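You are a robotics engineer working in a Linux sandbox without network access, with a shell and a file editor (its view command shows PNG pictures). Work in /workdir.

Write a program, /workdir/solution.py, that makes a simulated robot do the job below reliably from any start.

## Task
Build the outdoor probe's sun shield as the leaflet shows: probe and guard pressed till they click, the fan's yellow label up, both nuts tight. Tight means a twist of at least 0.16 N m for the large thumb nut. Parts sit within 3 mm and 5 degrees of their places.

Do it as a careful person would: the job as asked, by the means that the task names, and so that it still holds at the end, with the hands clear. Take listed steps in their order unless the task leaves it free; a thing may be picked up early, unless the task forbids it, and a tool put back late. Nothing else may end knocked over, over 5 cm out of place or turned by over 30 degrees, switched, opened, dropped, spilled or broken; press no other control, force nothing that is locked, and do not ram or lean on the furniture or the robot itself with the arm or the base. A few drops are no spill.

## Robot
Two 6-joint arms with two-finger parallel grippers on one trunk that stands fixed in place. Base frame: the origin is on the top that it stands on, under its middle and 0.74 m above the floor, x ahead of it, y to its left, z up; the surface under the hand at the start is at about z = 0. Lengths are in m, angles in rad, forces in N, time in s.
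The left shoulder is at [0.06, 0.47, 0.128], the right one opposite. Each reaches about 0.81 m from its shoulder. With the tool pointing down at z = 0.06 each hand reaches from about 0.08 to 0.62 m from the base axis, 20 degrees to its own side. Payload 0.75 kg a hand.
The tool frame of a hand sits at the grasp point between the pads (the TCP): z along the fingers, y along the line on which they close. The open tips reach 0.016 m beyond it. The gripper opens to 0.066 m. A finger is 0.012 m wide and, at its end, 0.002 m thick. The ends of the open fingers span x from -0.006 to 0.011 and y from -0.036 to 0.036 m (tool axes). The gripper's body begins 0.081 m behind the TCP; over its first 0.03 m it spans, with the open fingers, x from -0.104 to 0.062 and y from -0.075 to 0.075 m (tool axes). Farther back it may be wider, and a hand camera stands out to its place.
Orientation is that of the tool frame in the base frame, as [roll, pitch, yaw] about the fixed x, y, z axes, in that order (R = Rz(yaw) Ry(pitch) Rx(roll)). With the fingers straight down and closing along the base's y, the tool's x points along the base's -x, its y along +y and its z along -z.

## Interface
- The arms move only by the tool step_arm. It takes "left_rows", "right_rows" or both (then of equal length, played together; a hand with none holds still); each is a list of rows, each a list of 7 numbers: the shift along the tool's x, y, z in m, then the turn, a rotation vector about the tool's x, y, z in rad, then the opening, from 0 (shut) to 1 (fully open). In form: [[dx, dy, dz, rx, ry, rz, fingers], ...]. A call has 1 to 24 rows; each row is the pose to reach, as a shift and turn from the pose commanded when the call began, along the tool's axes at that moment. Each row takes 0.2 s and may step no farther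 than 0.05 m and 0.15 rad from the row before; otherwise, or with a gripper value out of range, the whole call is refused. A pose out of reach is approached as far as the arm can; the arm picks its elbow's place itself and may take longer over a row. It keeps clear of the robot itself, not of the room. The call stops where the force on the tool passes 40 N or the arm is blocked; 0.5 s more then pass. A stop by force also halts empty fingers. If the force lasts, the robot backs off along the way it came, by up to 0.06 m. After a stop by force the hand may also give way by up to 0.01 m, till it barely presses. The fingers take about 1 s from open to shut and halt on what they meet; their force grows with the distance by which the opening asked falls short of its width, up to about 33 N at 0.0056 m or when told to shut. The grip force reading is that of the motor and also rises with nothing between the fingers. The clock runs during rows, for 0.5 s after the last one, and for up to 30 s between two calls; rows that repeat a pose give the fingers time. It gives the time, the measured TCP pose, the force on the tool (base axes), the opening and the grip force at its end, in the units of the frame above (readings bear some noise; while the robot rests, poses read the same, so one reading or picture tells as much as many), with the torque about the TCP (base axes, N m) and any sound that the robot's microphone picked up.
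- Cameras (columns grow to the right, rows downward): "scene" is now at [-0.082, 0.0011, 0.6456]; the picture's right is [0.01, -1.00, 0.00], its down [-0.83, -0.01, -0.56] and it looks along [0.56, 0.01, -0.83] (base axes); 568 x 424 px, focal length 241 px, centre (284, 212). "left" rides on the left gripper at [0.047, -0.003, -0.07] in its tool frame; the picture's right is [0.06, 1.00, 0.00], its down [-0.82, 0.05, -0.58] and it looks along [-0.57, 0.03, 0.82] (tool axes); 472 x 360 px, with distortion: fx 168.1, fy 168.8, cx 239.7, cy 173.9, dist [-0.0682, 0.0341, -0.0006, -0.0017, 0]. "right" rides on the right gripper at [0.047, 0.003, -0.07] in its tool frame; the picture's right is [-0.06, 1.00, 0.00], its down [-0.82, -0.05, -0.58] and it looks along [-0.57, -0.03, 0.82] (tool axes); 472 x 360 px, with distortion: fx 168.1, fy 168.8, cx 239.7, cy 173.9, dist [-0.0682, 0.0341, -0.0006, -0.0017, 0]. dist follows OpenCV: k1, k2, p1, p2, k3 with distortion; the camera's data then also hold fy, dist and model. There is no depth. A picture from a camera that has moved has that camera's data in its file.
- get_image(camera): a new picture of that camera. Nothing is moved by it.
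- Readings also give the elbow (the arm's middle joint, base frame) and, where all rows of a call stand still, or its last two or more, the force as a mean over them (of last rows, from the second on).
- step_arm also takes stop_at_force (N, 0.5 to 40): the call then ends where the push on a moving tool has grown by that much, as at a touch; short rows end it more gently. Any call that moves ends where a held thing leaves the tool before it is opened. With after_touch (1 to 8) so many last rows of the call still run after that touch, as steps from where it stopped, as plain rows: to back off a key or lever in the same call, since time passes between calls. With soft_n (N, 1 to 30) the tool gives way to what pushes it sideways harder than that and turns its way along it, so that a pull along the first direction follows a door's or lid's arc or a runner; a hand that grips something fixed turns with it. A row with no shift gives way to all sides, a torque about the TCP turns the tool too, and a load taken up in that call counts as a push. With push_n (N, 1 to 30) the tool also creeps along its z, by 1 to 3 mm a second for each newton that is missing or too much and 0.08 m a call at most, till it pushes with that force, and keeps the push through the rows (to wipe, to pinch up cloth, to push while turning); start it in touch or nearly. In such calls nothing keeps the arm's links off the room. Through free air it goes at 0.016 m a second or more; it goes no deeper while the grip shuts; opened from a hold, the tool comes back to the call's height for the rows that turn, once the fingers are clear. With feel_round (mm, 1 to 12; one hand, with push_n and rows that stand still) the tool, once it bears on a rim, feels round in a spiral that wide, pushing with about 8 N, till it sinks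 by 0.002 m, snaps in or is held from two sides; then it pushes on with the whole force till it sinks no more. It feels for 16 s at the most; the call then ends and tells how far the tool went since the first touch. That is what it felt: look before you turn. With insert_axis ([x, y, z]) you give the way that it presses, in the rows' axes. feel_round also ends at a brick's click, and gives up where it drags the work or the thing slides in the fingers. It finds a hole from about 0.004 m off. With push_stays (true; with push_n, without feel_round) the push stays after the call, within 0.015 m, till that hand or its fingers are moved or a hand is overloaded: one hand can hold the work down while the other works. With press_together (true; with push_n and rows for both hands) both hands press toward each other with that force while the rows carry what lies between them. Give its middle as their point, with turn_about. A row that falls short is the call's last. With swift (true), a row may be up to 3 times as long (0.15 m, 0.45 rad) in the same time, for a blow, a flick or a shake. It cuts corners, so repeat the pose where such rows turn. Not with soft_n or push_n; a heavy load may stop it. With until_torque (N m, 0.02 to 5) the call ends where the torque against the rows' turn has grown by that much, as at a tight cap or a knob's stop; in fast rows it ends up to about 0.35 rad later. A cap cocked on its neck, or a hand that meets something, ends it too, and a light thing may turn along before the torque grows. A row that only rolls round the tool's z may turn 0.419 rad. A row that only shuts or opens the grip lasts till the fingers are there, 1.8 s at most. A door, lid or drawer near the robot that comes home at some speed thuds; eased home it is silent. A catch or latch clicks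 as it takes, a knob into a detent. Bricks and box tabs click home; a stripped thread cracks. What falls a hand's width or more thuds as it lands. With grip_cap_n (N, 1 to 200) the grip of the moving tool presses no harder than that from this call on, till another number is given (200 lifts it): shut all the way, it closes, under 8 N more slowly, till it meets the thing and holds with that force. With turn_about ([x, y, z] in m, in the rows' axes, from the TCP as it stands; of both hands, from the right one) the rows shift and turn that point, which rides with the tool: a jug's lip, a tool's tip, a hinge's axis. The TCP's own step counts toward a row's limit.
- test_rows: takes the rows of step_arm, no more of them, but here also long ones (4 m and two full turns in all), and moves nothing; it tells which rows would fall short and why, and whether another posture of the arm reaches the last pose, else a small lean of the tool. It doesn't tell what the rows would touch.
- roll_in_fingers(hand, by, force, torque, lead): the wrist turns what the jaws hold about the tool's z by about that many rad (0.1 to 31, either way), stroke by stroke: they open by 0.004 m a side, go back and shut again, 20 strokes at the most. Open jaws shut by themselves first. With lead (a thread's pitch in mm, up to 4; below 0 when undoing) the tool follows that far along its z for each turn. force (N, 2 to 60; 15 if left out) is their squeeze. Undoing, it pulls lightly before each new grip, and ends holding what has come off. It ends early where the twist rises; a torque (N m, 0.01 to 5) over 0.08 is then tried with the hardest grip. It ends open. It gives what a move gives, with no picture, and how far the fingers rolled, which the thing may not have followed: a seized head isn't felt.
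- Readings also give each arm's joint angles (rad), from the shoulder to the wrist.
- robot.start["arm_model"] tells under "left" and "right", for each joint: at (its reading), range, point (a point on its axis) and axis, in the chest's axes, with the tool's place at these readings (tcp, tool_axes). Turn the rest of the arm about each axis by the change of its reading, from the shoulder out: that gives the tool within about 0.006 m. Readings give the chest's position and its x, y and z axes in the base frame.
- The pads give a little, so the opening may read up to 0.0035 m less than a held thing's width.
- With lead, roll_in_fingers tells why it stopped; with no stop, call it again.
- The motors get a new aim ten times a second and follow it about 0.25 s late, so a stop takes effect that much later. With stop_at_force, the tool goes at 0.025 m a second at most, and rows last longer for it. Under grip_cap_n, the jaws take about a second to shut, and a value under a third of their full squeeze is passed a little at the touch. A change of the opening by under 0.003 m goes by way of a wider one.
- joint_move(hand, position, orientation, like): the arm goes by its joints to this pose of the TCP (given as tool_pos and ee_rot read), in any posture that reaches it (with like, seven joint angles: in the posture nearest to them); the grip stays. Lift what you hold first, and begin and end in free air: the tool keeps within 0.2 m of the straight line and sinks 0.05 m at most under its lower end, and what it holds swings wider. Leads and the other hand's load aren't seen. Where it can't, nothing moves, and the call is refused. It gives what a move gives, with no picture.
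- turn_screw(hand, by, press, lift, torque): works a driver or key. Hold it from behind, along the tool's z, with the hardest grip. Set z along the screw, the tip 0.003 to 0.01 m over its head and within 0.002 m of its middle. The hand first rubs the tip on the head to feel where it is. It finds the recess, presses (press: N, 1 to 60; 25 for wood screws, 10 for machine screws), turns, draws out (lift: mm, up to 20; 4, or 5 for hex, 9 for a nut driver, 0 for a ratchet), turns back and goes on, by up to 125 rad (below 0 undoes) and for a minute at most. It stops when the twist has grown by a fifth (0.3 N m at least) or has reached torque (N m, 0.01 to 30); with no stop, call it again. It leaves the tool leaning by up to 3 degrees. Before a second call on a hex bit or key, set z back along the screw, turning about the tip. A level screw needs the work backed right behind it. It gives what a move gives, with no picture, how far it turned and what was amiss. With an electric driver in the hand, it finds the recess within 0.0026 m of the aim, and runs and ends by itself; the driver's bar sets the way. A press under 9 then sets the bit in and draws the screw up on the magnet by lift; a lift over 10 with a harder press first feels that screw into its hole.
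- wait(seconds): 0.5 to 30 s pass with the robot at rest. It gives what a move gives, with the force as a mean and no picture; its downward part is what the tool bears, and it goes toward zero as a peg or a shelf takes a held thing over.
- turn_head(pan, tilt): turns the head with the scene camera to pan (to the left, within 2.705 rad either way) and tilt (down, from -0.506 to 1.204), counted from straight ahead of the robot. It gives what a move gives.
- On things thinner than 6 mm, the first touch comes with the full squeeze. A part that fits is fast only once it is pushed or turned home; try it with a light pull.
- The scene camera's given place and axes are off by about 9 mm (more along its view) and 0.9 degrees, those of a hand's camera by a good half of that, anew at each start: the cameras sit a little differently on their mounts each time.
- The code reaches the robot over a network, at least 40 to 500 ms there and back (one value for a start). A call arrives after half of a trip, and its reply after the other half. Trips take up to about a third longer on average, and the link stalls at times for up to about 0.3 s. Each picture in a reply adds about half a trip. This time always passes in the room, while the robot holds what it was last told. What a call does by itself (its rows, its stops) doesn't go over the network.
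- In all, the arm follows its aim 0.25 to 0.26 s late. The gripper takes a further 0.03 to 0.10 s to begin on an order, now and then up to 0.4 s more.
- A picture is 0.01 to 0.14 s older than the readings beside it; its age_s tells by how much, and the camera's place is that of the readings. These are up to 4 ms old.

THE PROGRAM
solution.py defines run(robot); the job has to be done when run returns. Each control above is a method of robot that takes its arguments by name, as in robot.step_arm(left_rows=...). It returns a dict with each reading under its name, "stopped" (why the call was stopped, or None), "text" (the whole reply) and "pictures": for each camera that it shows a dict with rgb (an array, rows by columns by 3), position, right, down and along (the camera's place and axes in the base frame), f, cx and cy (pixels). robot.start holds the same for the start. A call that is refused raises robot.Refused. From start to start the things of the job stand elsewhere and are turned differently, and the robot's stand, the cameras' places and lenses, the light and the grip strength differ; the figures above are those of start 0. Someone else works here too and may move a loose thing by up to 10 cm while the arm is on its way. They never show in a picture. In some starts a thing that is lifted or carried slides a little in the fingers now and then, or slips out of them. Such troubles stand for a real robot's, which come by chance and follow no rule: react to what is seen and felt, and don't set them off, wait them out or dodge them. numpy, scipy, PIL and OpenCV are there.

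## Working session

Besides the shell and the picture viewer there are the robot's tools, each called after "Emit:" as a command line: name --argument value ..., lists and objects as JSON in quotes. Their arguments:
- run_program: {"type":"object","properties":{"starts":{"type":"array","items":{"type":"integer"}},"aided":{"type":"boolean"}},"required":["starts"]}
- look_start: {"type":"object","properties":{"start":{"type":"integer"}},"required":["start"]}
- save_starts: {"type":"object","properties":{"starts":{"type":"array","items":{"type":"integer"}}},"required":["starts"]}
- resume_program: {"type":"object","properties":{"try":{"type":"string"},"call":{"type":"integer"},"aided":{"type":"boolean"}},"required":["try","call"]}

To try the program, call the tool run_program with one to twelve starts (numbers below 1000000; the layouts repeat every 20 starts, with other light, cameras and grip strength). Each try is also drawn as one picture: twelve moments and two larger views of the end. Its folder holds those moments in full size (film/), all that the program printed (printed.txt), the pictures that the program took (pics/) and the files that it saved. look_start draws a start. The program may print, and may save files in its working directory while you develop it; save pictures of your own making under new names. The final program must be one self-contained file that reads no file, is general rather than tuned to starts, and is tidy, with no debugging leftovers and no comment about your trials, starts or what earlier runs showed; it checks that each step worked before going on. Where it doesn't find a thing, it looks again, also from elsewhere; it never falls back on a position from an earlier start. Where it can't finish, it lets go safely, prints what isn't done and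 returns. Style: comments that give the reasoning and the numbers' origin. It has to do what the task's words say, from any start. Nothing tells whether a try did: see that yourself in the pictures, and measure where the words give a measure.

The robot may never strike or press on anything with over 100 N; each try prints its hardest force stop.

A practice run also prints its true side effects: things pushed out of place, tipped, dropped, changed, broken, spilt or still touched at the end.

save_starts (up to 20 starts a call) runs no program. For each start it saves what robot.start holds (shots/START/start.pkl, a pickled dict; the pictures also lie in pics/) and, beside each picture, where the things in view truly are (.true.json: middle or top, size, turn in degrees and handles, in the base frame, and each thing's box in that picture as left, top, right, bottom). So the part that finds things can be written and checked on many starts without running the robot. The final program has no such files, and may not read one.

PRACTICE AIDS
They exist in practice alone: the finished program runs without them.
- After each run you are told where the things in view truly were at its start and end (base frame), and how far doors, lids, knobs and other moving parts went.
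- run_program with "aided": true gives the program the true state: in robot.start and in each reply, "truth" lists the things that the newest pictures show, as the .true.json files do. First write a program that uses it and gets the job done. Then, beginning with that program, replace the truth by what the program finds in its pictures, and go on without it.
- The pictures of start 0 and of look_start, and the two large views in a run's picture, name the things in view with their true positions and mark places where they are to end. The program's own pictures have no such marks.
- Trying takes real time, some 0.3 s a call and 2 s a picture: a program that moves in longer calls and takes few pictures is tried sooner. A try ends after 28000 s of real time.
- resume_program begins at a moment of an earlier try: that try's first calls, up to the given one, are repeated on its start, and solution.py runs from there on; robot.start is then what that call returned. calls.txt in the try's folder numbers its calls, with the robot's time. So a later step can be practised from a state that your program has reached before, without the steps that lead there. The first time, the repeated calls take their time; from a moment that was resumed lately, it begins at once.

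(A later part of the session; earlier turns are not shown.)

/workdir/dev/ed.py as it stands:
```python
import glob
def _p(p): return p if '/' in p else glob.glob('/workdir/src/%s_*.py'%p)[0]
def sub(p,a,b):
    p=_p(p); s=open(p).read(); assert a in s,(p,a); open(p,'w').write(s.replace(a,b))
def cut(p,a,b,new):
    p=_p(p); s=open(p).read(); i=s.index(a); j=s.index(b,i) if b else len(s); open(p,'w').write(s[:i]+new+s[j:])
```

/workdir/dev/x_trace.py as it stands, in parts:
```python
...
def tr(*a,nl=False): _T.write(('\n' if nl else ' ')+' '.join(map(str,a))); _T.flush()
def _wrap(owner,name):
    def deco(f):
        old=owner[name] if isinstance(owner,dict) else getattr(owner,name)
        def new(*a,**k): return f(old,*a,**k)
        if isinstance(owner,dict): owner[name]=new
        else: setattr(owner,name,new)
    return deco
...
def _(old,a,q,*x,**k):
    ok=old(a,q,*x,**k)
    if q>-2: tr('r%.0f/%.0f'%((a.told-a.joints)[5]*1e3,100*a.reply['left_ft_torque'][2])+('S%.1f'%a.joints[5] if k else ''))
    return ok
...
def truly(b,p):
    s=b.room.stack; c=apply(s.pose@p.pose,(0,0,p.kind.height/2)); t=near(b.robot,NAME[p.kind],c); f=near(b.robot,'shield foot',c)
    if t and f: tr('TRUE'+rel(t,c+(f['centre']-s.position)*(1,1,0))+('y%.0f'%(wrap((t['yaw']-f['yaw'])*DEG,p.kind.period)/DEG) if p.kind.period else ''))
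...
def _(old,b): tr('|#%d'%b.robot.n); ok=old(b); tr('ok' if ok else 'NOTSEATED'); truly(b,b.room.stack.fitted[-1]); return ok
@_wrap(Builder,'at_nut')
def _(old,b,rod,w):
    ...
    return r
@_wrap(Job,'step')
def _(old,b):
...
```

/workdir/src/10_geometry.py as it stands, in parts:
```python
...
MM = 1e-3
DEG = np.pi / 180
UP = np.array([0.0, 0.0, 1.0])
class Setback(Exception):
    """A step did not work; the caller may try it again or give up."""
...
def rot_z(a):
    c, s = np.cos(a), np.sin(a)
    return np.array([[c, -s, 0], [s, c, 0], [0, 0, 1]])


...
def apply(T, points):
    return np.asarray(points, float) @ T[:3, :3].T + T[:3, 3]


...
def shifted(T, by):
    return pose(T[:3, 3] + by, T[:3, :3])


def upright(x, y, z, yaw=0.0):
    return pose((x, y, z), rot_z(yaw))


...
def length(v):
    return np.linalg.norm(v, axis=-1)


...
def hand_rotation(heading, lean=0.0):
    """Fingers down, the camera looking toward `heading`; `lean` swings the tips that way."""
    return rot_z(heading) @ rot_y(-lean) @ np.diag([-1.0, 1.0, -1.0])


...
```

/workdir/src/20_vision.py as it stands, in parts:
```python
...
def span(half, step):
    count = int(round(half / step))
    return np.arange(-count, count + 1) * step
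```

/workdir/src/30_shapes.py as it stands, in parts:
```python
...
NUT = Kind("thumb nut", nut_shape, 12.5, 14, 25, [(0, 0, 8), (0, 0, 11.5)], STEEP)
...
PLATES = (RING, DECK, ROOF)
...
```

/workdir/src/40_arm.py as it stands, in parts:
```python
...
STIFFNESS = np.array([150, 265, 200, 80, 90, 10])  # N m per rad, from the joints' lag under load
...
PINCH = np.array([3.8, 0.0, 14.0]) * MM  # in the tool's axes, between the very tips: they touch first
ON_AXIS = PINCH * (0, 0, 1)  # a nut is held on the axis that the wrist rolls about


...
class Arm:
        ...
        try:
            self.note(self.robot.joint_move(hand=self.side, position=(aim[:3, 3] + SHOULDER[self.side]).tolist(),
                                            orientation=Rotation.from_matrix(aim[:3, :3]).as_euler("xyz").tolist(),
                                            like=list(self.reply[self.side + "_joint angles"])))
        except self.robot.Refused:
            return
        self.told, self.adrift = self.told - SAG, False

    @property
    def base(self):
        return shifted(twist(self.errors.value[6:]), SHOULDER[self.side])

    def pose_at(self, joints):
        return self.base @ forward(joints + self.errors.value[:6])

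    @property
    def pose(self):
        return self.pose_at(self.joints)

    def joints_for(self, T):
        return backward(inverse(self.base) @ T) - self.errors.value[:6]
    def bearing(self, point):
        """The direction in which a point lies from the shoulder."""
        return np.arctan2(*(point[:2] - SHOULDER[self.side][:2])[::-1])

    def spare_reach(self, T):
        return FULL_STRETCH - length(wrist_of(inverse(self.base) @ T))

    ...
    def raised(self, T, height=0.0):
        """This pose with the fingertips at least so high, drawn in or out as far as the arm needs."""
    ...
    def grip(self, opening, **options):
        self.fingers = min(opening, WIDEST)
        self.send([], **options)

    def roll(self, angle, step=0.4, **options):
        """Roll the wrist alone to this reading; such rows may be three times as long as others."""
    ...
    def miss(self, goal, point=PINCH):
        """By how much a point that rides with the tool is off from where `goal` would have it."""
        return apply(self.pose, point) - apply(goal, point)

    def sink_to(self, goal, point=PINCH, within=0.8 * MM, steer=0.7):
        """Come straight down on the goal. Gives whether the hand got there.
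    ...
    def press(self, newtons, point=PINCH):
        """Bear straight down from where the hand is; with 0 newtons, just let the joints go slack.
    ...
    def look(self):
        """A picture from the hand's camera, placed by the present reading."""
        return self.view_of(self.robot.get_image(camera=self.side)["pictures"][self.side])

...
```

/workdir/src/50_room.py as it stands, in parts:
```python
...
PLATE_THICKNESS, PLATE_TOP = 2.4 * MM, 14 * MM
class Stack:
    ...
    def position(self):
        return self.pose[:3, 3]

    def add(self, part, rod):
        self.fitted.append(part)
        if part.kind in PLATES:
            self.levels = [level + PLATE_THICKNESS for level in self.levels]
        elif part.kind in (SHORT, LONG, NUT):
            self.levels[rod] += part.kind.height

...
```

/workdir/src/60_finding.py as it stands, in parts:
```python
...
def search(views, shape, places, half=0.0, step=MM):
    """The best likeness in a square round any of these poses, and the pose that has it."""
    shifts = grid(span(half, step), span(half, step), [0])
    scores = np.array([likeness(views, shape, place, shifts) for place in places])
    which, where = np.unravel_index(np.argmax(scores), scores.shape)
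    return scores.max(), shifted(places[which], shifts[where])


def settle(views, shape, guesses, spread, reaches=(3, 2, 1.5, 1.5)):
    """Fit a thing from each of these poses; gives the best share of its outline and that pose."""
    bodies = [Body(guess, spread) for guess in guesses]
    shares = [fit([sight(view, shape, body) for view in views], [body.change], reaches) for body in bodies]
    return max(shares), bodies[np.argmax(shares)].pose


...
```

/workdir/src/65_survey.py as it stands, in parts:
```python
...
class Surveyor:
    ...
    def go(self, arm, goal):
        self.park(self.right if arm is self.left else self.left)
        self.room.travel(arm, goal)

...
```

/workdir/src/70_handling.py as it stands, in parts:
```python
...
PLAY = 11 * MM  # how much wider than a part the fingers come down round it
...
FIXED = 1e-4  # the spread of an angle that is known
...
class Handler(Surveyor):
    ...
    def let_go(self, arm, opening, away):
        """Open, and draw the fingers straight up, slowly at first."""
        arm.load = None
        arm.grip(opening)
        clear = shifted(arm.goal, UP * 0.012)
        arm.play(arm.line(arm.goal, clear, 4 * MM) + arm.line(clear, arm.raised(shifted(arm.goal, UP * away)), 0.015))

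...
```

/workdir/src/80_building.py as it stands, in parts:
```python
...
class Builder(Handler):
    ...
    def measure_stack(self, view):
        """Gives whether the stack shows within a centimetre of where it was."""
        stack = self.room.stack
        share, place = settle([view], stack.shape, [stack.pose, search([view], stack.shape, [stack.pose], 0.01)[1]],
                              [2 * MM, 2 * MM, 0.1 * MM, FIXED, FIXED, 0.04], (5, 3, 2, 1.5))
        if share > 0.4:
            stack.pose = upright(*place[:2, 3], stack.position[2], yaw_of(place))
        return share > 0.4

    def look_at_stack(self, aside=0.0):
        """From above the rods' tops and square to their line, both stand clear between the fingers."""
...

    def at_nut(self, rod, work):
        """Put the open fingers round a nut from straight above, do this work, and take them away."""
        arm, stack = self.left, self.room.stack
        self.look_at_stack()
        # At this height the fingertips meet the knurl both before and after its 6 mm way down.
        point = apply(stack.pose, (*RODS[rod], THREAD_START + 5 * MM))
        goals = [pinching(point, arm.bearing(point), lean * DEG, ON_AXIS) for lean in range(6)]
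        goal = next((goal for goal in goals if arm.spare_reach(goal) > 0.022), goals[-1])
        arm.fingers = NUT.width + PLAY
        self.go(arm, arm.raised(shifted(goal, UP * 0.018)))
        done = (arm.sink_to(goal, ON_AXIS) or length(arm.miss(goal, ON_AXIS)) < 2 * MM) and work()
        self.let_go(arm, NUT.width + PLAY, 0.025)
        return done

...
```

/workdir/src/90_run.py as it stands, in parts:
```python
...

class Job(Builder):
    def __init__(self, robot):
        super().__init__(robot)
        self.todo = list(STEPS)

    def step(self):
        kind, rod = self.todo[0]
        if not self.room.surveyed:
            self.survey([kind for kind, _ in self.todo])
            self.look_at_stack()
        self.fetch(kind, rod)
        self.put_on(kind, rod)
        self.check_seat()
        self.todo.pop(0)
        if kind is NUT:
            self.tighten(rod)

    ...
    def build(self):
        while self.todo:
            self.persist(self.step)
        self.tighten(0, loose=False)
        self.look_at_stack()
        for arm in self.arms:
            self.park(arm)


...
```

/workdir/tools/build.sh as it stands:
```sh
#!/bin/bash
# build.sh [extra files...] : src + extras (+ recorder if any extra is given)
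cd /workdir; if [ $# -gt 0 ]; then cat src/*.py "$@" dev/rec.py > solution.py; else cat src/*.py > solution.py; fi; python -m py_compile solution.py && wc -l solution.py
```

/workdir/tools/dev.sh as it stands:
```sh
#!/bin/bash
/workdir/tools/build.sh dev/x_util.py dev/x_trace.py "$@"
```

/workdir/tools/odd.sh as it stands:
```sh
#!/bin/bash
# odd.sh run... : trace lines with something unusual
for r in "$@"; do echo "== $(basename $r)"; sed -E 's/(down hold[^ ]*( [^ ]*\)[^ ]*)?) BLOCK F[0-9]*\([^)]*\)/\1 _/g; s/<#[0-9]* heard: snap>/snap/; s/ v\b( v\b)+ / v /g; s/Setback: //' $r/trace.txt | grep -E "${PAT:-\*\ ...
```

```bash
cd /workdir; python - <<'E'
exec(open('dev/ed.py').read())
cut('80','\n    def at_nut',None,'')
sub('80',"[stack.pose, search([view], stack.shape, [stack.pose], 0.01)[1]],","[stack.pose, search([view], stack.shape, turns, 0.01)[1]],")
sub('80','''        stack = self.room.stack
        share, place = settle([view], stack.shape''','''        stack = self.room.stack
        turns = [stack.pose @ upright(0, 0, 0, yaw) for yaw in span(12 * DEG, 2 * DEG)]
        share, place = settle([view], stack.shape''')
sub('40','''ON_AXIS = PINCH * (0, 0, 1)  # a nut is held on the axis that the wrist rolls about
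''','')
sub('90','class Job(Builder)','class Job(Tightener)')
sub('90','self.tighten(rod)','self.tighten(self.room.stack.fitted[-1])')
sub('90','self.tighten(0, loose=False)','self.tighten(self.room.stack.fitted[-2])')
cut('dev/x_trace.py',"@_wrap(Builder,'at_nut')","@_wrap(Job,'step')",'''@_wrap(Tightener,'at_nut')
def _(old,b,nut,w):
    tr('   ',w.__name__,'#%d'%b.robot.n,nl=True); r=old(b,nut,w); tr(r)
    if b.robot.truth: b.left.look(); truly(b,nut)
    return r
''')
sub('dev/x_trace.py',"if q>-2: tr('r%.0f/%.0f'%((a.told-a.joints)[5]*1e3,100*a.reply['left_ft_torque'][2])+('S%.1f'%a.joints[5] if k else ''))",
 "if q>-2.84: tr(('S%.0f'%(length(a.miss(g,PINCH*UP)[:2])*1e3)+('' if ok else '@%.1f'%a.joints[5])) if k else 'r%.0f/%.0f'%((a.told-a.joints)[5]*1e3,100*a.reply['left_ft_torque'][2]))")
sub('dev/x_trace.py',"    ok=old(a,q,*x,**k)","    g=a.goal; ok=old(a,q,*x,**k)")
E
cat > src/85_nuts.py <<'E'


# ----------------------------------------------------------------------------
# Tightening the nuts
# ----------------------------------------------------------------------------

PITCH = 1 * MM  # a nut sinks by 6 mm in six turns
STROKE = 2.85  # the wrist rolls from minus this to plus this, just inside its range
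# A nut is held near the axis that the wrist rolls about, yet away from the fingertips' back edge.
NUT_PINCH = np.array([1.3, 0.0, 14.0]) * MM
TIGHT = 0.28  # N m at the wrist: 0.16 are asked, and friction blurs the measure by up to 0.07


class Tightener(Builder):
    def at_nut(self, nut, work):
        """Put the open fingers round a nut, the wrist wound back; do this work, and take them away."""
        arm, stack, view = self.left, self.room.stack, self.look_at_stack()
        share, place = settle([view], nut_shape, [stack.pose @ nut.pose], [MM, MM, 0.5 * MM, FIXED, FIXED, FIXED])
        if share < 0.5:
            self.room.surveyed = False
            raise Setback("a thumb nut is not seen on its rod")
        point = apply(place, 8.5 * MM * UP)  # high on the knurl, as the hand goes down with the nut
        for lean in np.arange(6) * DEG:  # straight from above, unless the arm is too short for that
            turn = hand_rotation(arm.bearing(point), lean) @ rot_z(-STROKE)
            goal = pose(point - turn @ NUT_PINCH, turn)
            if arm.spare_reach(goal) > 0.025:
                break
        arm.fingers = NUT.width + PLAY
        self.go(arm, arm.raised(shifted(goal, UP * 0.018)))
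        done = (arm.sink_to(goal, NUT_PINCH) or length(arm.miss(goal, NUT_PINCH)) < 2 * MM) and work(nut)
        self.let_go(arm, NUT.width + PLAY, 0.025)
        return done

    def run_down(self, nut):
        """Spin the nut in long strokes; gives whether it has begun to turn harder.

        If it creeps off the middle of the fingers, it pulls the hand aside: then look again.
        """
        arm, seat = self.left, min(self.room.stack.seat_of_nuts, nut.position[2])
        for stroke in range(8):
            if stroke:
                arm.grip(NUT.width + PLAY, rest=2)
                arm.roll(-STROKE)
            arm.grip(0, rest=2)
            start = arm.joints[5]
            free = arm.roll(STROKE, until_torque=0.12)
            nut.pose[2, 3] = max(seat, nut.position[2] - PITCH * (arm.joints[5] - start) / (2 * np.pi))
            if not free:
                return True
            if length(arm.miss(arm.goal, NUT_PINCH)[:2]) > 3.5 * MM or arm.opening < NUT.width - 4 * MM:
                break
        return False

    def pull_tight(self, nut):
        """Turn the nut on in small steps; gives whether it came tight within a sixth of a turn.

        The torque reading wanders by 0.1 N m, so the twist is taken from how much more the wrist
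        lags behind its aim than it does with open fingers. Bearing down keeps the foot from turning.
        """
        arm = self.left
        arm.roll(arm.told[5] + 0.15, 0.05)
        free_lag, last, twists = arm.told[5] - arm.joints[5], arm.told[5] + 1.0, [0.0]
        arm.grip(0)
        arm.press(6, NUT_PINCH)
        while np.mean(twists[-2:]) < TIGHT and arm.told[5] < last:
            arm.roll(arm.told[5] + (0.1 if twists[-1] < 0.6 * TIGHT else 0.04), 0.05)
            twists.append(STIFFNESS[5] * (arm.told[5] - arm.joints[5] - free_lag))
        arm.press(0)
        return np.mean(twists[-2:]) >= TIGHT

    def tighten(self, nut):
        seat = self.room.stack.seat_of_nuts
        down = nut.position[2] <= seat
        for _ in range(10):
            if (down or self.at_nut(nut, self.run_down)) and self.at_nut(nut, self.pull_tight):
                nut.pose[2, 3] = seat
                return
            down = False
        raise Setback("a thumb nut does not come tight")
E
python - <<'E'
exec(open('/workdir/dev/ed.py').read())
sub('50','''    def add(self''','''    @property
    def seat_of_nuts(self):
        return max(part.position[2] for part in self.fitted if part.kind in PLATES) + PLATE_TOP

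    def add(self''')
sub('85',"min(self.room.stack.seat_of_nuts, nut.position[2])","self.room.stack.seat_of_nuts")
E
tools/dev.sh
```

```text
1920 solution.py
```

Emit:
run_program --starts '[120,123,124,125,126,127,128,135]' --aided true

```text
start 120: the program ran to its end; ended at 1504 s after 760 calls; force stops 0; side effects: none; picture: runs/028_start120/film.png
truly, at the start (base frame, m): shield foot middle [0.367, 0.107, 0.073], turned -90.0 degrees; louvre ring middle [0.269, 0.362, 0.012], turned 20.0 degrees; short spacer middle [0.4, -0.283, 0.013], turned 159.0 degrees; short spacer middle [0.276, -0.041, 0.013], turned -76.0 degrees; louvre ring middle [0.231, 0.134, 0.007], turned 90.0 degrees; short spacer middle [0.34, -0.149, 0.013], turned -76.0 degrees; short spacer middle [0.163, 0.02, 0.008], turned 165.0 degrees; louvre ring middle [0.409, 0.444, 0.012], turned -85.0 degrees; short spacer middle [0.422, 0.004, 0.008], turned -77.0 degrees; short spacer middle [0.458, -0.261, 0.013], turned -53.0 degrees; fan deck middle [0.421, 0.304, 0.017], turned -85.0 degrees; small fan middle [0.485, 0.095, 0.01], turned 47.0 degrees; shield roof middle [0.432, -0.083, 0.019], turned -90.0 degrees; long spacer middle [0.37, -0.304, 0.019], turned 140.0 degrees; long spacer middle [0.373, -0.187, 0.024], turned 149.0 degrees; long probe middle [0.178, -0.209, 0.022], turned -161.0 degrees
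truly, at the end (base frame, m): shield foot middle [0.372, 0.113, 0.073], turned -90.0 degrees; louvre ring middle [0.371, 0.112, 0.032], turned -90.0 degrees; louvre ring middle [0.372, 0.113, 0.069], turned 90.0 degrees; louvre ring middle [0.371, 0.112, 0.05], turned -90.0 degrees; fan deck middle [0.372, 0.112, 0.092], turned -90.0 degrees; shield roof middle [0.372, 0.112, 0.135], turned -90.0 degrees; large thumb nut middle [0.371, 0.151, 0.141], turned 111.0 degrees; large thumb nut middle [0.372, 0.075, 0.141], turned 167.0 degrees; green t-shirt middle [0.307, -0.488, 0.039], its own corners (two of the hem, then the upper outer ends) [[0.388, -0.493, 0.006], [0.312, -0.511, 0.005], [0.291, -0.39, 0.005], [0.368, -0.561, 0.007]], the middle of its top edge [0.215, -0.435, 0.006], 17% lying open; washing basket middle [0.422, -0.478, 0.043], turned -90.0 degrees; green parts board middle [0.346, 0.368, 0.005], turned -85.0 degrees; orange t-shirt middle [0.514, -0.459, 0.039], its own corners (two of the hem, then the upper outer ends) [[0.49, -0.399, 0.005], [0.537, -0.45, 0.005], [0.504, -0.567, 0.005], [0.475, -0.484, 0.005]], the middle of its top edge [0.493, -0.475, 0.081], 17% lying open; blue plug middle [0.319, 0.69, 0.006], turned 90.0 degrees; red plug middle [0.277, 0.702, 0.006], turned 90.0 degrees; green plug middle [0.193, 0.695, 0.006], turned 90.0 degrees; orange plug middle [0.235, 0.73, 0.006], turned 90.0 degrees
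sim 1504 s, 760 calls
real 3695 s cpu 82 s

start 123: the program ran to its end; ended at 1117 s after 535 calls; force stops 1, the hardest at 60 N; side effects: none; picture: runs/028_start123/film.png
truly, at the start (base frame, m): shield foot middle [0.393, 0.071, 0.073], turned 172.0 degrees; louvre ring middle [0.284, 0.391, 0.012], turned -92.0 degrees; short spacer middle [0.232, -0.032, 0.008], turned -51.0 degrees; louvre ring middle [0.28, 0.251, 0.012], turned -92.0 degrees; short spacer middle [0.316, -0.353, 0.008], turned -110.0 degrees; short spacer middle [0.437, -0.244, 0.013], turned 164.0 degrees; louvre ring middle [0.423, 0.387, 0.012], turned -92.0 degrees; short spacer middle [0.256, 0.08, 0.008], turned -111.0 degrees; fan deck middle [0.419, 0.247, 0.017], turned -92.0 degrees; small fan middle [0.296, -0.277, 0.015], turned 121.0 degrees; shield roof middle [0.432, -0.133, 0.019], turned -90.0 degrees; long spacer middle [0.616, -0.315, 0.019], turned -77.0 degrees; long spacer middle [0.215, -0.336, 0.019], turned -78.0 degrees; sintered probe guard middle [0.293, -0.219, 0.018], turned -36.0 degrees; large thumb nut middle [0.32, -0.178, 0.012], turned -177.0 degrees; large thumb nut middle [0.482, -0.32, 0.012], turned -160.0 degrees
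truly, at the end (base frame, m): shield foot middle [0.411, 0.087, 0.073], turned -157.0 degrees; louvre ring middle [0.411, 0.087, 0.032], turned 24.0 degrees; louvre ring middle [0.411, 0.087, 0.05], turned 23.0 degrees; louvre ring middle [0.411, 0.087, 0.068], turned -157.0 degrees; fan deck middle [0.411, 0.087, 0.092], turned 23.0 degrees; small fan middle [0.296, -0.277, 0.015], turned 121.0 degrees; shield roof middle [0.432, -0.133, 0.019], turned -90.0 degrees; long spacer middle [0.616, -0.315, 0.019], turned -77.0 degrees; long spacer middle [0.215, -0.336, 0.019], turned -78.0 degrees; large thumb nut middle [0.32, -0.178, 0.012], turned -177.0 degrees; large thumb nut middle [0.482, -0.32, 0.012], turned -160.0 degrees; green t-shirt middle [0.307, -0.538, 0.039], its own corners (two of the hem, then the upper outer ends) [[0.388, -0.543, 0.006], [0.312, -0.561, 0.005], [0.291, -0.44, 0.005], [0.368, -0.611, 0.007]], the middle of its top edge [0.215, -0.485, 0.006], 17% lying open; washing basket middle [0.422, -0.528, 0.043], turned -90.0 degrees; green parts board middle [0.367, -0.198, 0.008], turned -90.0 degrees; orange t-shirt middle [0.514, -0.509, 0.039], its own corners (two of the hem, then the upper outer ends) [[0.49, -0.449, 0.005], [0.537, -0.5, 0.005], [0.504, -0.617, 0.005], [0.475, -0.534, 0.005]], the middle of its top edge [0.493, -0.525, 0.081], 17% lying open; sun shield leaflet middle [0.637, 0.14, 0.133], turned -93.0 degrees
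Setback: the arm was stopped on its way
Setback: the fan deck has slipped out of the fingers
Setback: the arm was stopped on its way
Setback: no fan deck is found that a hand can take
Setback: no fan deck is found that a hand can take
Setback: no fan deck is found that a hand can take
CRASH Setback('too many setbacks') [('run', 1895), ('build', 1787), ('persist', 1783)]
real 1935 s cpu 128 s

start 124: the program ran to its end; ended at 1332 s after 625 calls; force stops 0; side effects: none; picture: runs/028_start124/film.png
truly, at the start (base frame, m): shield foot middle [0.362, 0.098, 0.073], turned 101.0 degrees; louvre ring middle [0.263, 0.446, 0.012], turned -85.0 degrees; short spacer middle [0.233, -0.283, 0.013], turned 61.0 degrees; short spacer middle [0.581, -0.189, 0.008], turned 164.0 degrees; louvre ring middle [0.275, 0.307, 0.012], turned -85.0 degrees; short spacer middle [0.266, -0.073, 0.013], turned 139.0 degrees; short spacer middle [0.155, -0.189, 0.008], turned -24.0 degrees; louvre ring middle [0.402, 0.459, 0.012], turned -85.0 degrees; short spacer middle [0.329, -0.272, 0.013], turned -159.0 degrees; short spacer middle [0.663, -0.206, 0.008], turned 135.0 degrees; fan deck middle [0.415, 0.32, 0.017], turned -85.0 degrees; small fan middle [0.219, 0.122, 0.01], turned 40.0 degrees; shield roof middle [0.432, -0.083, 0.019], turned -90.0 degrees; long spacer middle [0.272, -0.028, 0.024], turned 29.0 degrees; long spacer middle [0.269, -0.259, 0.024], turned 133.0 degrees; long probe middle [0.521, -0.148, 0.022], turned -22.0 degrees
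truly, at the end (base frame, m): shield foot middle [0.362, 0.098, 0.073], turned 101.0 degrees; louvre ring middle [0.362, 0.098, 0.032], turned -79.0 degrees; short spacer middle [0.04, 0.057, 0.008], turned -79.0 degrees; louvre ring middle [0.362, 0.099, 0.05], turned -79.0 degrees; louvre ring middle [0.363, 0.098, 0.068], turned -79.0 degrees; short spacer middle [0.37, 0.061, 0.083], turned -86.0 degrees; fan deck middle [0.415, 0.32, 0.017], turned -85.0 degrees; small fan middle [0.219, 0.122, 0.01], turned 40.0 degrees; shield roof middle [0.432, -0.085, 0.019], turned -89.0 degrees; long spacer middle [0.271, -0.032, 0.024], turned 30.0 degrees; long spacer middle [0.271, -0.263, 0.024], turned 128.0 degrees; long probe middle [0.362, 0.098, 0.041], turned -176.0 degrees; sintered probe guard middle [0.362, 0.099, 0.057], turned 162.0 degrees; large thumb nut middle [0.49, 0.098, 0.007], turned 149.0 degrees; large thumb nut middle [0.107, -0.209, 0.007], turned -148.0 degrees; green t-shirt middle [0.307, -0.488, 0.039], its own corners (two of the hem, then the upper outer ends) [[0.388, -0.493, 0.006], [0.312, -0.511, 0.005], [0.291, -0.39, 0.005], [0.368, -0.561, 0.007]], the middle of its top edge [0.215, -0.435, 0.006], 17% lying open
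Setback: the short spacer is not where it was
Setback: no short spacer is found that a hand can take
Setback: no short spacer is found that a hand can take
Setback: no short spacer is found that a hand can take
Setback: no short spacer is found that a hand can take
Setback: no short spacer is found that a hand can take
Setback: no short spacer is found that a hand can take
CRASH Setback('too many setbacks') [('run', 1895), ('build', 1787), ('persist', 1783)]
real 2093 s cpu 188 s

start 125: the program ran to its end; ended at 1623 s after 699 calls; force stops 0; side effects: none; picture: runs/028_start125/film.png
truly, at the start (base frame, m): shield foot middle [0.378, 0.105, 0.073], turned -89.0 degrees; louvre ring middle [0.263, 0.444, 0.012], turned -83.0 degrees; short spacer middle [0.134, -0.089, 0.008], turned 27.0 degrees; short spacer middle [0.335, -0.021, 0.013], turned 175.0 degrees; louvre ring middle [0.28, 0.305, 0.012], turned -83.0 degrees; short spacer middle [0.152, -0.195, 0.008], turned -132.0 degrees; short spacer middle [0.196, -0.053, 0.008], turned 26.0 degrees; louvre ring middle [0.402, 0.461, 0.012], turned -83.0 degrees; short spacer middle [0.269, 0.193, 0.008], turned -50.0 degrees; short spacer middle [0.5, 0.026, 0.008], turned 2.0 degrees; fan deck middle [0.419, 0.322, 0.017], turned -83.0 degrees; small fan middle [0.42, -0.218, 0.015], turned -94.0 degrees; shield roof middle [0.432, -0.083, 0.019], turned -90.0 degrees; long spacer middle [0.47, 0.106, 0.019], turned 129.0 degrees; long spacer middle [0.281, -0.111, 0.024], turned 33.0 degrees; long probe middle [0.5, 0.072, 0.022], turned -5.0 degrees
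truly, at the end (base frame, m): shield foot middle [0.37, 0.106, 0.073], turned -96.0 degrees; louvre ring middle [0.371, 0.106, 0.032], turned -95.0 degrees; louvre ring middle [0.37, 0.107, 0.05], turned -96.0 degrees; louvre ring middle [0.37, 0.105, 0.069], turned -96.0 degrees; fan deck middle [0.37, 0.106, 0.092], turned -95.0 degrees; shield roof middle [0.371, 0.105, 0.135], turned -96.0 degrees; large thumb nut middle [0.374, 0.144, 0.141], turned 126.0 degrees; large thumb nut middle [0.367, 0.068, 0.141], turned 1.0 degrees; green t-shirt middle [0.307, -0.488, 0.039], its own corners (two of the hem, then the upper outer ends) [[0.388, -0.493, 0.006], [0.312, -0.511, 0.005], [0.291, -0.39, 0.005], [0.368, -0.561, 0.007]], the middle of its top edge [0.215, -0.435, 0.006], 17% lying open; washing basket middle [0.422, -0.478, 0.043], turned -90.0 degrees; green parts board middle [0.341, 0.383, 0.005], turned -83.0 degrees; orange t-shirt middle [0.514, -0.459, 0.039], its own corners (two of the hem, then the upper outer ends) [[0.49, -0.399, 0.005], [0.537, -0.45, 0.005], [0.504, -0.567, 0.005], [0.475, -0.484, 0.005]], the middle of its top edge [0.493, -0.475, 0.081], 17% lying open; blue plug middle [0.319, 0.69, 0.006], turned 90.0 degrees; red plug middle [0.277, 0.702, 0.006], turned 90.0 degrees; green plug middle [0.193, 0.695, 0.006], turned 90.0 degrees; orange plug middle [0.235, 0.73, 0.006], turned 90.0 degrees
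sim 1623 s, 699 calls
real 3581 s cpu 75 s

start 126: the program ran to its end; ended at 896 s after 410 calls; force stops 0; side effects: none; picture: runs/028_start126/film.png
truly, at the start (base frame, m): shield foot middle [0.253, 0.107, 0.073], turned -7.0 degrees; louvre ring middle [0.302, 0.432, 0.012], turned -90.0 degrees; short spacer middle [0.547, -0.165, 0.008], turned -69.0 degrees; louvre ring middle [0.302, 0.292, 0.012], turned -90.0 degrees; short spacer middle [0.253, -0.03, 0.013], turned 143.0 degrees; short spacer middle [0.27, -0.194, 0.013], turned 58.0 degrees; louvre ring middle [0.442, 0.431, 0.012], turned -90.0 degrees; short spacer middle [0.43, 0.007, 0.008], turned 172.0 degrees; short spacer middle [0.167, -0.281, 0.008], turned -166.0 degrees; fan deck middle [0.442, 0.291, 0.017], turned -90.0 degrees; small fan middle [0.343, -0.218, 0.015], turned 18.0 degrees; shield roof middle [0.432, -0.083, 0.019], turned -90.0 degrees; long spacer middle [0.45, 0.045, 0.019], turned -3.0 degrees; long spacer middle [0.385, -0.279, 0.024], turned -93.0 degrees; long probe middle [0.233, -0.146, 0.027], turned -96.0 degrees; sintered probe guard middle [0.102, -0.086, 0.013], turned -55.0 degrees
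truly, at the end (base frame, m): shield foot middle [0.253, 0.107, 0.073], turned -7.0 degrees; louvre ring middle [0.254, 0.107, 0.032], turned -7.0 degrees; short spacer middle [0.115, 0.141, 0.008], turned 15.0 degrees; louvre ring middle [0.254, 0.107, 0.05], turned -7.0 degrees; louvre ring middle [0.254, 0.107, 0.069], turned -7.0 degrees; fan deck middle [0.436, 0.294, 0.017], turned -89.0 degrees; small fan middle [0.343, -0.218, 0.015], turned 18.0 degrees; shield roof middle [0.41, -0.143, 0.019], turned -90.0 degrees; long spacer middle [0.45, 0.045, 0.019], turned -3.0 degrees; long spacer middle [0.385, -0.279, 0.024], turned -93.0 degrees; sintered probe guard middle [0.253, 0.108, 0.057], turned -2.0 degrees; large thumb nut middle [0.405, 0.202, 0.007], turned -122.0 degrees; large thumb nut middle [0.36, 0.082, 0.007], turned -63.0 degrees; green parts board middle [0.365, 0.363, 0.005], turned -89.0 degrees; green t-shirt middle [0.307, -0.488, 0.039], its own corners (two of the hem, then the upper outer ends) [[0.388, -0.492, 0.006], [0.312, -0.511, 0.005], [0.291, -0.39, 0.005], [0.368, -0.561, 0.007]], the middle of its top edge [0.215, -0.435, 0.006], 17% lying open; washing basket middle [0.422, -0.478, 0.043], turned -90.0 degrees
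Setback: no probe is found that a hand can take
Setback: the short spacer does not go on
Setback: there is no free way for the hand
Setback: there is no free way for the hand
Setback: there is no free way for the hand
Setback: the fingers do not get hold of the short spacer
Setback: the fingers do not get hold of the short spacer
CRASH Setback('too many setbacks') [('run', 1895), ('build', 1787), ('persist', 1783)]
real 1521 s cpu 96 s

start 127: the program ran to its end; ended at 1366 s after 719 calls; force stops 0; side effects: none; picture: runs/028_start127/film.png
truly, at the start (base frame, m): shield foot middle [0.365, 0.106, 0.073], turned 84.0 degrees; louvre ring middle [0.289, 0.445, 0.012], turned -99.0 degrees; short spacer middle [0.345, -0.213, 0.013], turned 172.0 degrees; short spacer middle [0.189, -0.244, 0.008], turned 135.0 degrees; louvre ring middle [0.267, 0.306, 0.012], turned -99.0 degrees; short spacer middle [0.347, -0.164, 0.013], turned 107.0 degrees; short spacer middle [0.424, -0.221, 0.013], turned 74.0 degrees; louvre ring middle [0.428, 0.422, 0.012], turned -99.0 degrees; short spacer middle [0.192, -0.064, 0.008], turned 94.0 degrees; fan deck middle [0.405, 0.284, 0.017], turned -99.0 degrees; small fan middle [0.597, -0.163, 0.01], turned -129.0 degrees; shield roof middle [0.432, -0.083, 0.019], turned -90.0 degrees; long spacer middle [0.326, -0.058, 0.024], turned -55.0 degrees; long spacer middle [0.588, -0.241, 0.019], turned -156.0 degrees; long probe middle [0.493, 0.124, 0.022], turned -34.0 degrees; sintered probe guard middle [0.279, -0.231, 0.018], turned -114.0 degrees
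truly, at the end (base frame, m): shield foot middle [0.37, 0.111, 0.073], turned 86.0 degrees; louvre ring middle [0.37, 0.111, 0.032], turned 86.0 degrees; louvre ring middle [0.37, 0.111, 0.05], turned -94.0 degrees; louvre ring middle [0.37, 0.111, 0.069], turned 86.0 degrees; fan deck middle [0.37, 0.112, 0.092], turned -94.0 degrees; shield roof middle [0.37, 0.111, 0.135], turned -94.0 degrees; large thumb nut middle [0.372, 0.149, 0.141], turned -57.0 degrees; large thumb nut middle [0.367, 0.073, 0.141], turned 101.0 degrees; green t-shirt middle [0.307, -0.488, 0.039], its own corners (two of the hem, then the upper outer ends) [[0.388, -0.492, 0.006], [0.312, -0.511, 0.005], [0.291, -0.39, 0.005], [0.368, -0.561, 0.007]], the middle of its top edge [0.215, -0.435, 0.006], 17% lying open; washing basket middle [0.422, -0.478, 0.043], turned -90.0 degrees; green parts board middle [0.347, 0.364, 0.005], turned -99.0 degrees; orange t-shirt middle [0.514, -0.459, 0.039], its own corners (two of the hem, then the upper outer ends) [[0.49, -0.399, 0.005], [0.537, -0.45, 0.005], [0.504, -0.566, 0.005], [0.476, -0.483, 0.005]], the middle of its top edge [0.493, -0.475, 0.081], 17% lying open; blue plug middle [0.319, 0.69, 0.006], turned 90.0 degrees; red plug middle [0.277, 0.702, 0.006], turned 90.0 degrees; green plug middle [0.193, 0.695, 0.006], turned 90.0 degrees; orange plug middle [0.235, 0.73, 0.006], turned 90.0 degrees
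sim 1366 s, 719 calls
real 3300 s cpu 93 s

start 128: the program ran to its end; ended at 2084 s after 982 calls; force stops 1, the hardest at 46 N; side effects: none; picture: runs/028_start128/film.png
truly, at the start (base frame, m): shield foot middle [0.386, 0.132, 0.073], turned 86.0 degrees; louvre ring middle [0.295, 0.44, 0.012], turned -90.0 degrees; short spacer middle [0.431, -0.033, 0.013], turned -154.0 degrees; short spacer middle [0.099, -0.252, 0.008], turned -8.0 degrees; louvre ring middle [0.294, 0.3, 0.012], turned -90.0 degrees; short spacer middle [0.375, -0.207, 0.013], turned 117.0 degrees; short spacer middle [0.43, 0.004, 0.008], turned -9.0 degrees; louvre ring middle [0.435, 0.439, 0.012], turned -90.0 degrees; short spacer middle [0.633, -0.192, 0.008], turned -60.0 degrees; short spacer middle [0.129, 0.004, 0.008], turned -27.0 degrees; fan deck middle [0.434, 0.299, 0.017], turned -90.0 degrees; small fan middle [0.446, -0.121, 0.015], turned -167.0 degrees; shield roof middle [0.164, 0.094, 0.014], turned -96.0 degrees; long spacer middle [0.081, -0.099, 0.019], turned -65.0 degrees; long spacer middle [0.312, -0.252, 0.024], turned -84.0 degrees; long probe middle [0.203, -0.174, 0.022], turned -52.0 degrees
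truly, at the end (base frame, m): shield foot middle [0.381, 0.13, 0.073], turned 82.0 degrees; louvre ring middle [0.381, 0.13, 0.032], turned -98.0 degrees; louvre ring middle [0.381, 0.129, 0.05], turned -98.0 degrees; louvre ring middle [0.381, 0.13, 0.069], turned -98.0 degrees; fan deck middle [0.381, 0.13, 0.092], turned -98.0 degrees; shield roof middle [0.38, 0.129, 0.135], turned -98.0 degrees; large thumb nut middle [0.386, 0.167, 0.141], turned 92.0 degrees; large thumb nut middle [0.376, 0.092, 0.141], turned 49.0 degrees; green t-shirt middle [0.307, -0.488, 0.039], its own corners (two of the hem, then the upper outer ends) [[0.388, -0.493, 0.006], [0.312, -0.511, 0.005], [0.291, -0.39, 0.005], [0.368, -0.561, 0.007]], the middle of its top edge [0.215, -0.435, 0.006], 17% lying open; washing basket middle [0.422, -0.478, 0.043], turned -90.0 degrees; green parts board middle [0.364, 0.369, 0.005], turned -90.0 degrees; orange t-shirt middle [0.514, -0.459, 0.039], its own corners (two of the hem, then the upper outer ends) [[0.49, -0.399, 0.005], [0.537, -0.45, 0.005], [0.504, -0.567, 0.005], [0.475, -0.484, 0.005]], the middle of its top edge [0.493, -0.475, 0.081], 17% lying open; blue plug middle [0.319, 0.69, 0.006], turned 90.0 degrees; red plug middle [0.277, 0.702, 0.006], turned 90.0 degrees; green parts board middle [0.368, -0.149, 0.008], turned -90.0 degrees
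Setback: the probe guard is not where it was
Setback: the probe guard is not where it was
Setback: the probe guard is not where it was
Setback: the fingers do not get hold of the short spacer
sim 2084 s, 982 calls
real 4403 s cpu 151 s

start 135: the program ran to its end; ended at 912 s after 416 calls; force stops 0; side effects: none; picture: runs/028_start135/film.png
truly, at the start (base frame, m): shield foot middle [0.44, 0.108, 0.073], turned -106.0 degrees; louvre ring middle [0.301, 0.464, 0.012], turned -95.0 degrees; short spacer middle [0.365, -0.173, 0.013], turned -157.0 degrees; short spacer middle [0.306, -0.305, 0.008], turned -36.0 degrees; louvre ring middle [0.289, 0.325, 0.012], turned -95.0 degrees; short spacer middle [0.252, 0.025, 0.008], turned -108.0 degrees; short spacer middle [0.295, -0.076, 0.013], turned 120.0 degrees; louvre ring middle [0.44, 0.452, 0.012], turned -95.0 degrees; short spacer middle [0.113, -0.245, 0.008], turned 142.0 degrees; short spacer middle [0.568, -0.205, 0.008], turned 27.0 degrees; fan deck middle [0.428, 0.313, 0.017], turned -95.0 degrees; small fan middle [0.306, -0.22, 0.015], turned -10.0 degrees; shield roof middle [0.432, -0.083, 0.019], turned -90.0 degrees; long spacer middle [0.234, -0.211, 0.024], turned 11.0 degrees; long spacer middle [0.176, -0.142, 0.019], turned -39.0 degrees; sintered probe guard middle [0.214, 0.135, 0.013], turned -60.0 degrees
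truly, at the end (base frame, m): shield foot middle [0.44, 0.108, 0.073], turned -106.0 degrees; louvre ring middle [0.44, 0.107, 0.05], turned 74.0 degrees; louvre ring middle [0.44, 0.108, 0.032], turned 74.0 degrees; louvre ring middle [0.441, 0.107, 0.068], turned -106.0 degrees; short spacer middle [0.45, 0.144, 0.083], turned -159.0 degrees; fan deck middle [0.428, 0.313, 0.017], turned -95.0 degrees; small fan middle [0.306, -0.22, 0.015], turned -10.0 degrees; shield roof middle [0.432, -0.083, 0.019], turned -90.0 degrees; long spacer middle [0.234, -0.211, 0.024], turned 11.0 degrees; long spacer middle [0.176, -0.142, 0.019], turned -39.0 degrees; long probe middle [0.44, 0.108, 0.041], turned -87.0 degrees; sintered probe guard middle [0.44, 0.108, 0.057], turned -15.0 degrees; large thumb nut middle [0.118, -0.124, 0.007], turned -163.0 degrees; large thumb nut middle [0.255, 0.069, 0.007], turned -30.0 degrees; green t-shirt middle [0.307, -0.488, 0.039], its own corners (two of the hem, then the upper outer ends) [[0.388, -0.492, 0.006], [0.312, -0.511, 0.005], [0.291, -0.39, 0.005], [0.368, -0.561, 0.007]], the middle of its top edge [0.215, -0.435, 0.006], 17% lying open; washing basket middle [0.422, -0.478, 0.043], turned -90.0 degrees
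Setback: the louvre ring does not go on
Setback: the short spacer is not where it was
Setback: the louvre ring does not go on
Setback: there is no free way for the hand
Setback: there is no free way for the hand
Setback: there is no free way for the hand
Setback: there is no free way for the hand
Setback: there is no free way for the hand
Setback: there is no free way for the hand
Setback: there is no free way for the hand
CRASH Setback('too many setbacks') [('run', 1895), ('build', 1787), ('persist', 1783)]
real 1596 s cpu 112 s
```

```bash
cd /workdir; ls; ls runs | tail -20; wc -l src/*; cat tools/*.sh
```

```text
__pycache__
dev
pics
runs
shots
solution.py
src
start0
tools
v
025_start101
025_start102
025_start103
025_start112
025_start117
026_start101
026_start102
026_start103
026_start112
026_start113
026_start117
027_start102
028_start120
028_start123
028_start124
028_start125
028_start126
028_start127
028_start128
028_start135
  132 src/10_geometry.py
  258 src/20_vision.py
  198 src/30_shapes.py
  263 src/40_arm.py
  153 src/50_room.py
  196 src/60_finding.py
  120 src/65_survey.py
  164 src/70_handling.py
  177 src/80_building.py
   79 src/85_nuts.py
   55 src/90_run.py
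 1795 total
#!/bin/bash
# build.sh [extra files...] : src + extras (+ recorder if any extra is given)
cd /workdir; if [ $# -gt 0 ]; then cat src/*.py "$@" dev/rec.py > solution.py; else cat src/*.py > solution.py; fi; python -m py_compile solution.py && wc -l solution.py
#!/bin/bash
/workdir/tools/build.sh dev/x_util.py dev/x_trace.py "$@"
#!/bin/bash
# odd.sh run... : trace lines with something unusual
for r in "$@"; do echo "== $(basename $r)"; sed -E 's/(down hold[^ ]*( [^ ]*\)[^ ]*)?) BLOCK F[0-9]*\([^)]*\)/\1 _/g; s/<#[0-9]* heard: snap>/snap/; s/ v\b( v\b)+ / v /g; s/Setback: //' $r/trace.txt | grep -E "${PAT:-\*\*|NOTSEAT|<#[0-9]* [^t]}" | awk '{k=$0; gsub(/[0-9]/,"",k); if(k!=p) print; p=k}' | cut -c1-${W:-420}; done
```

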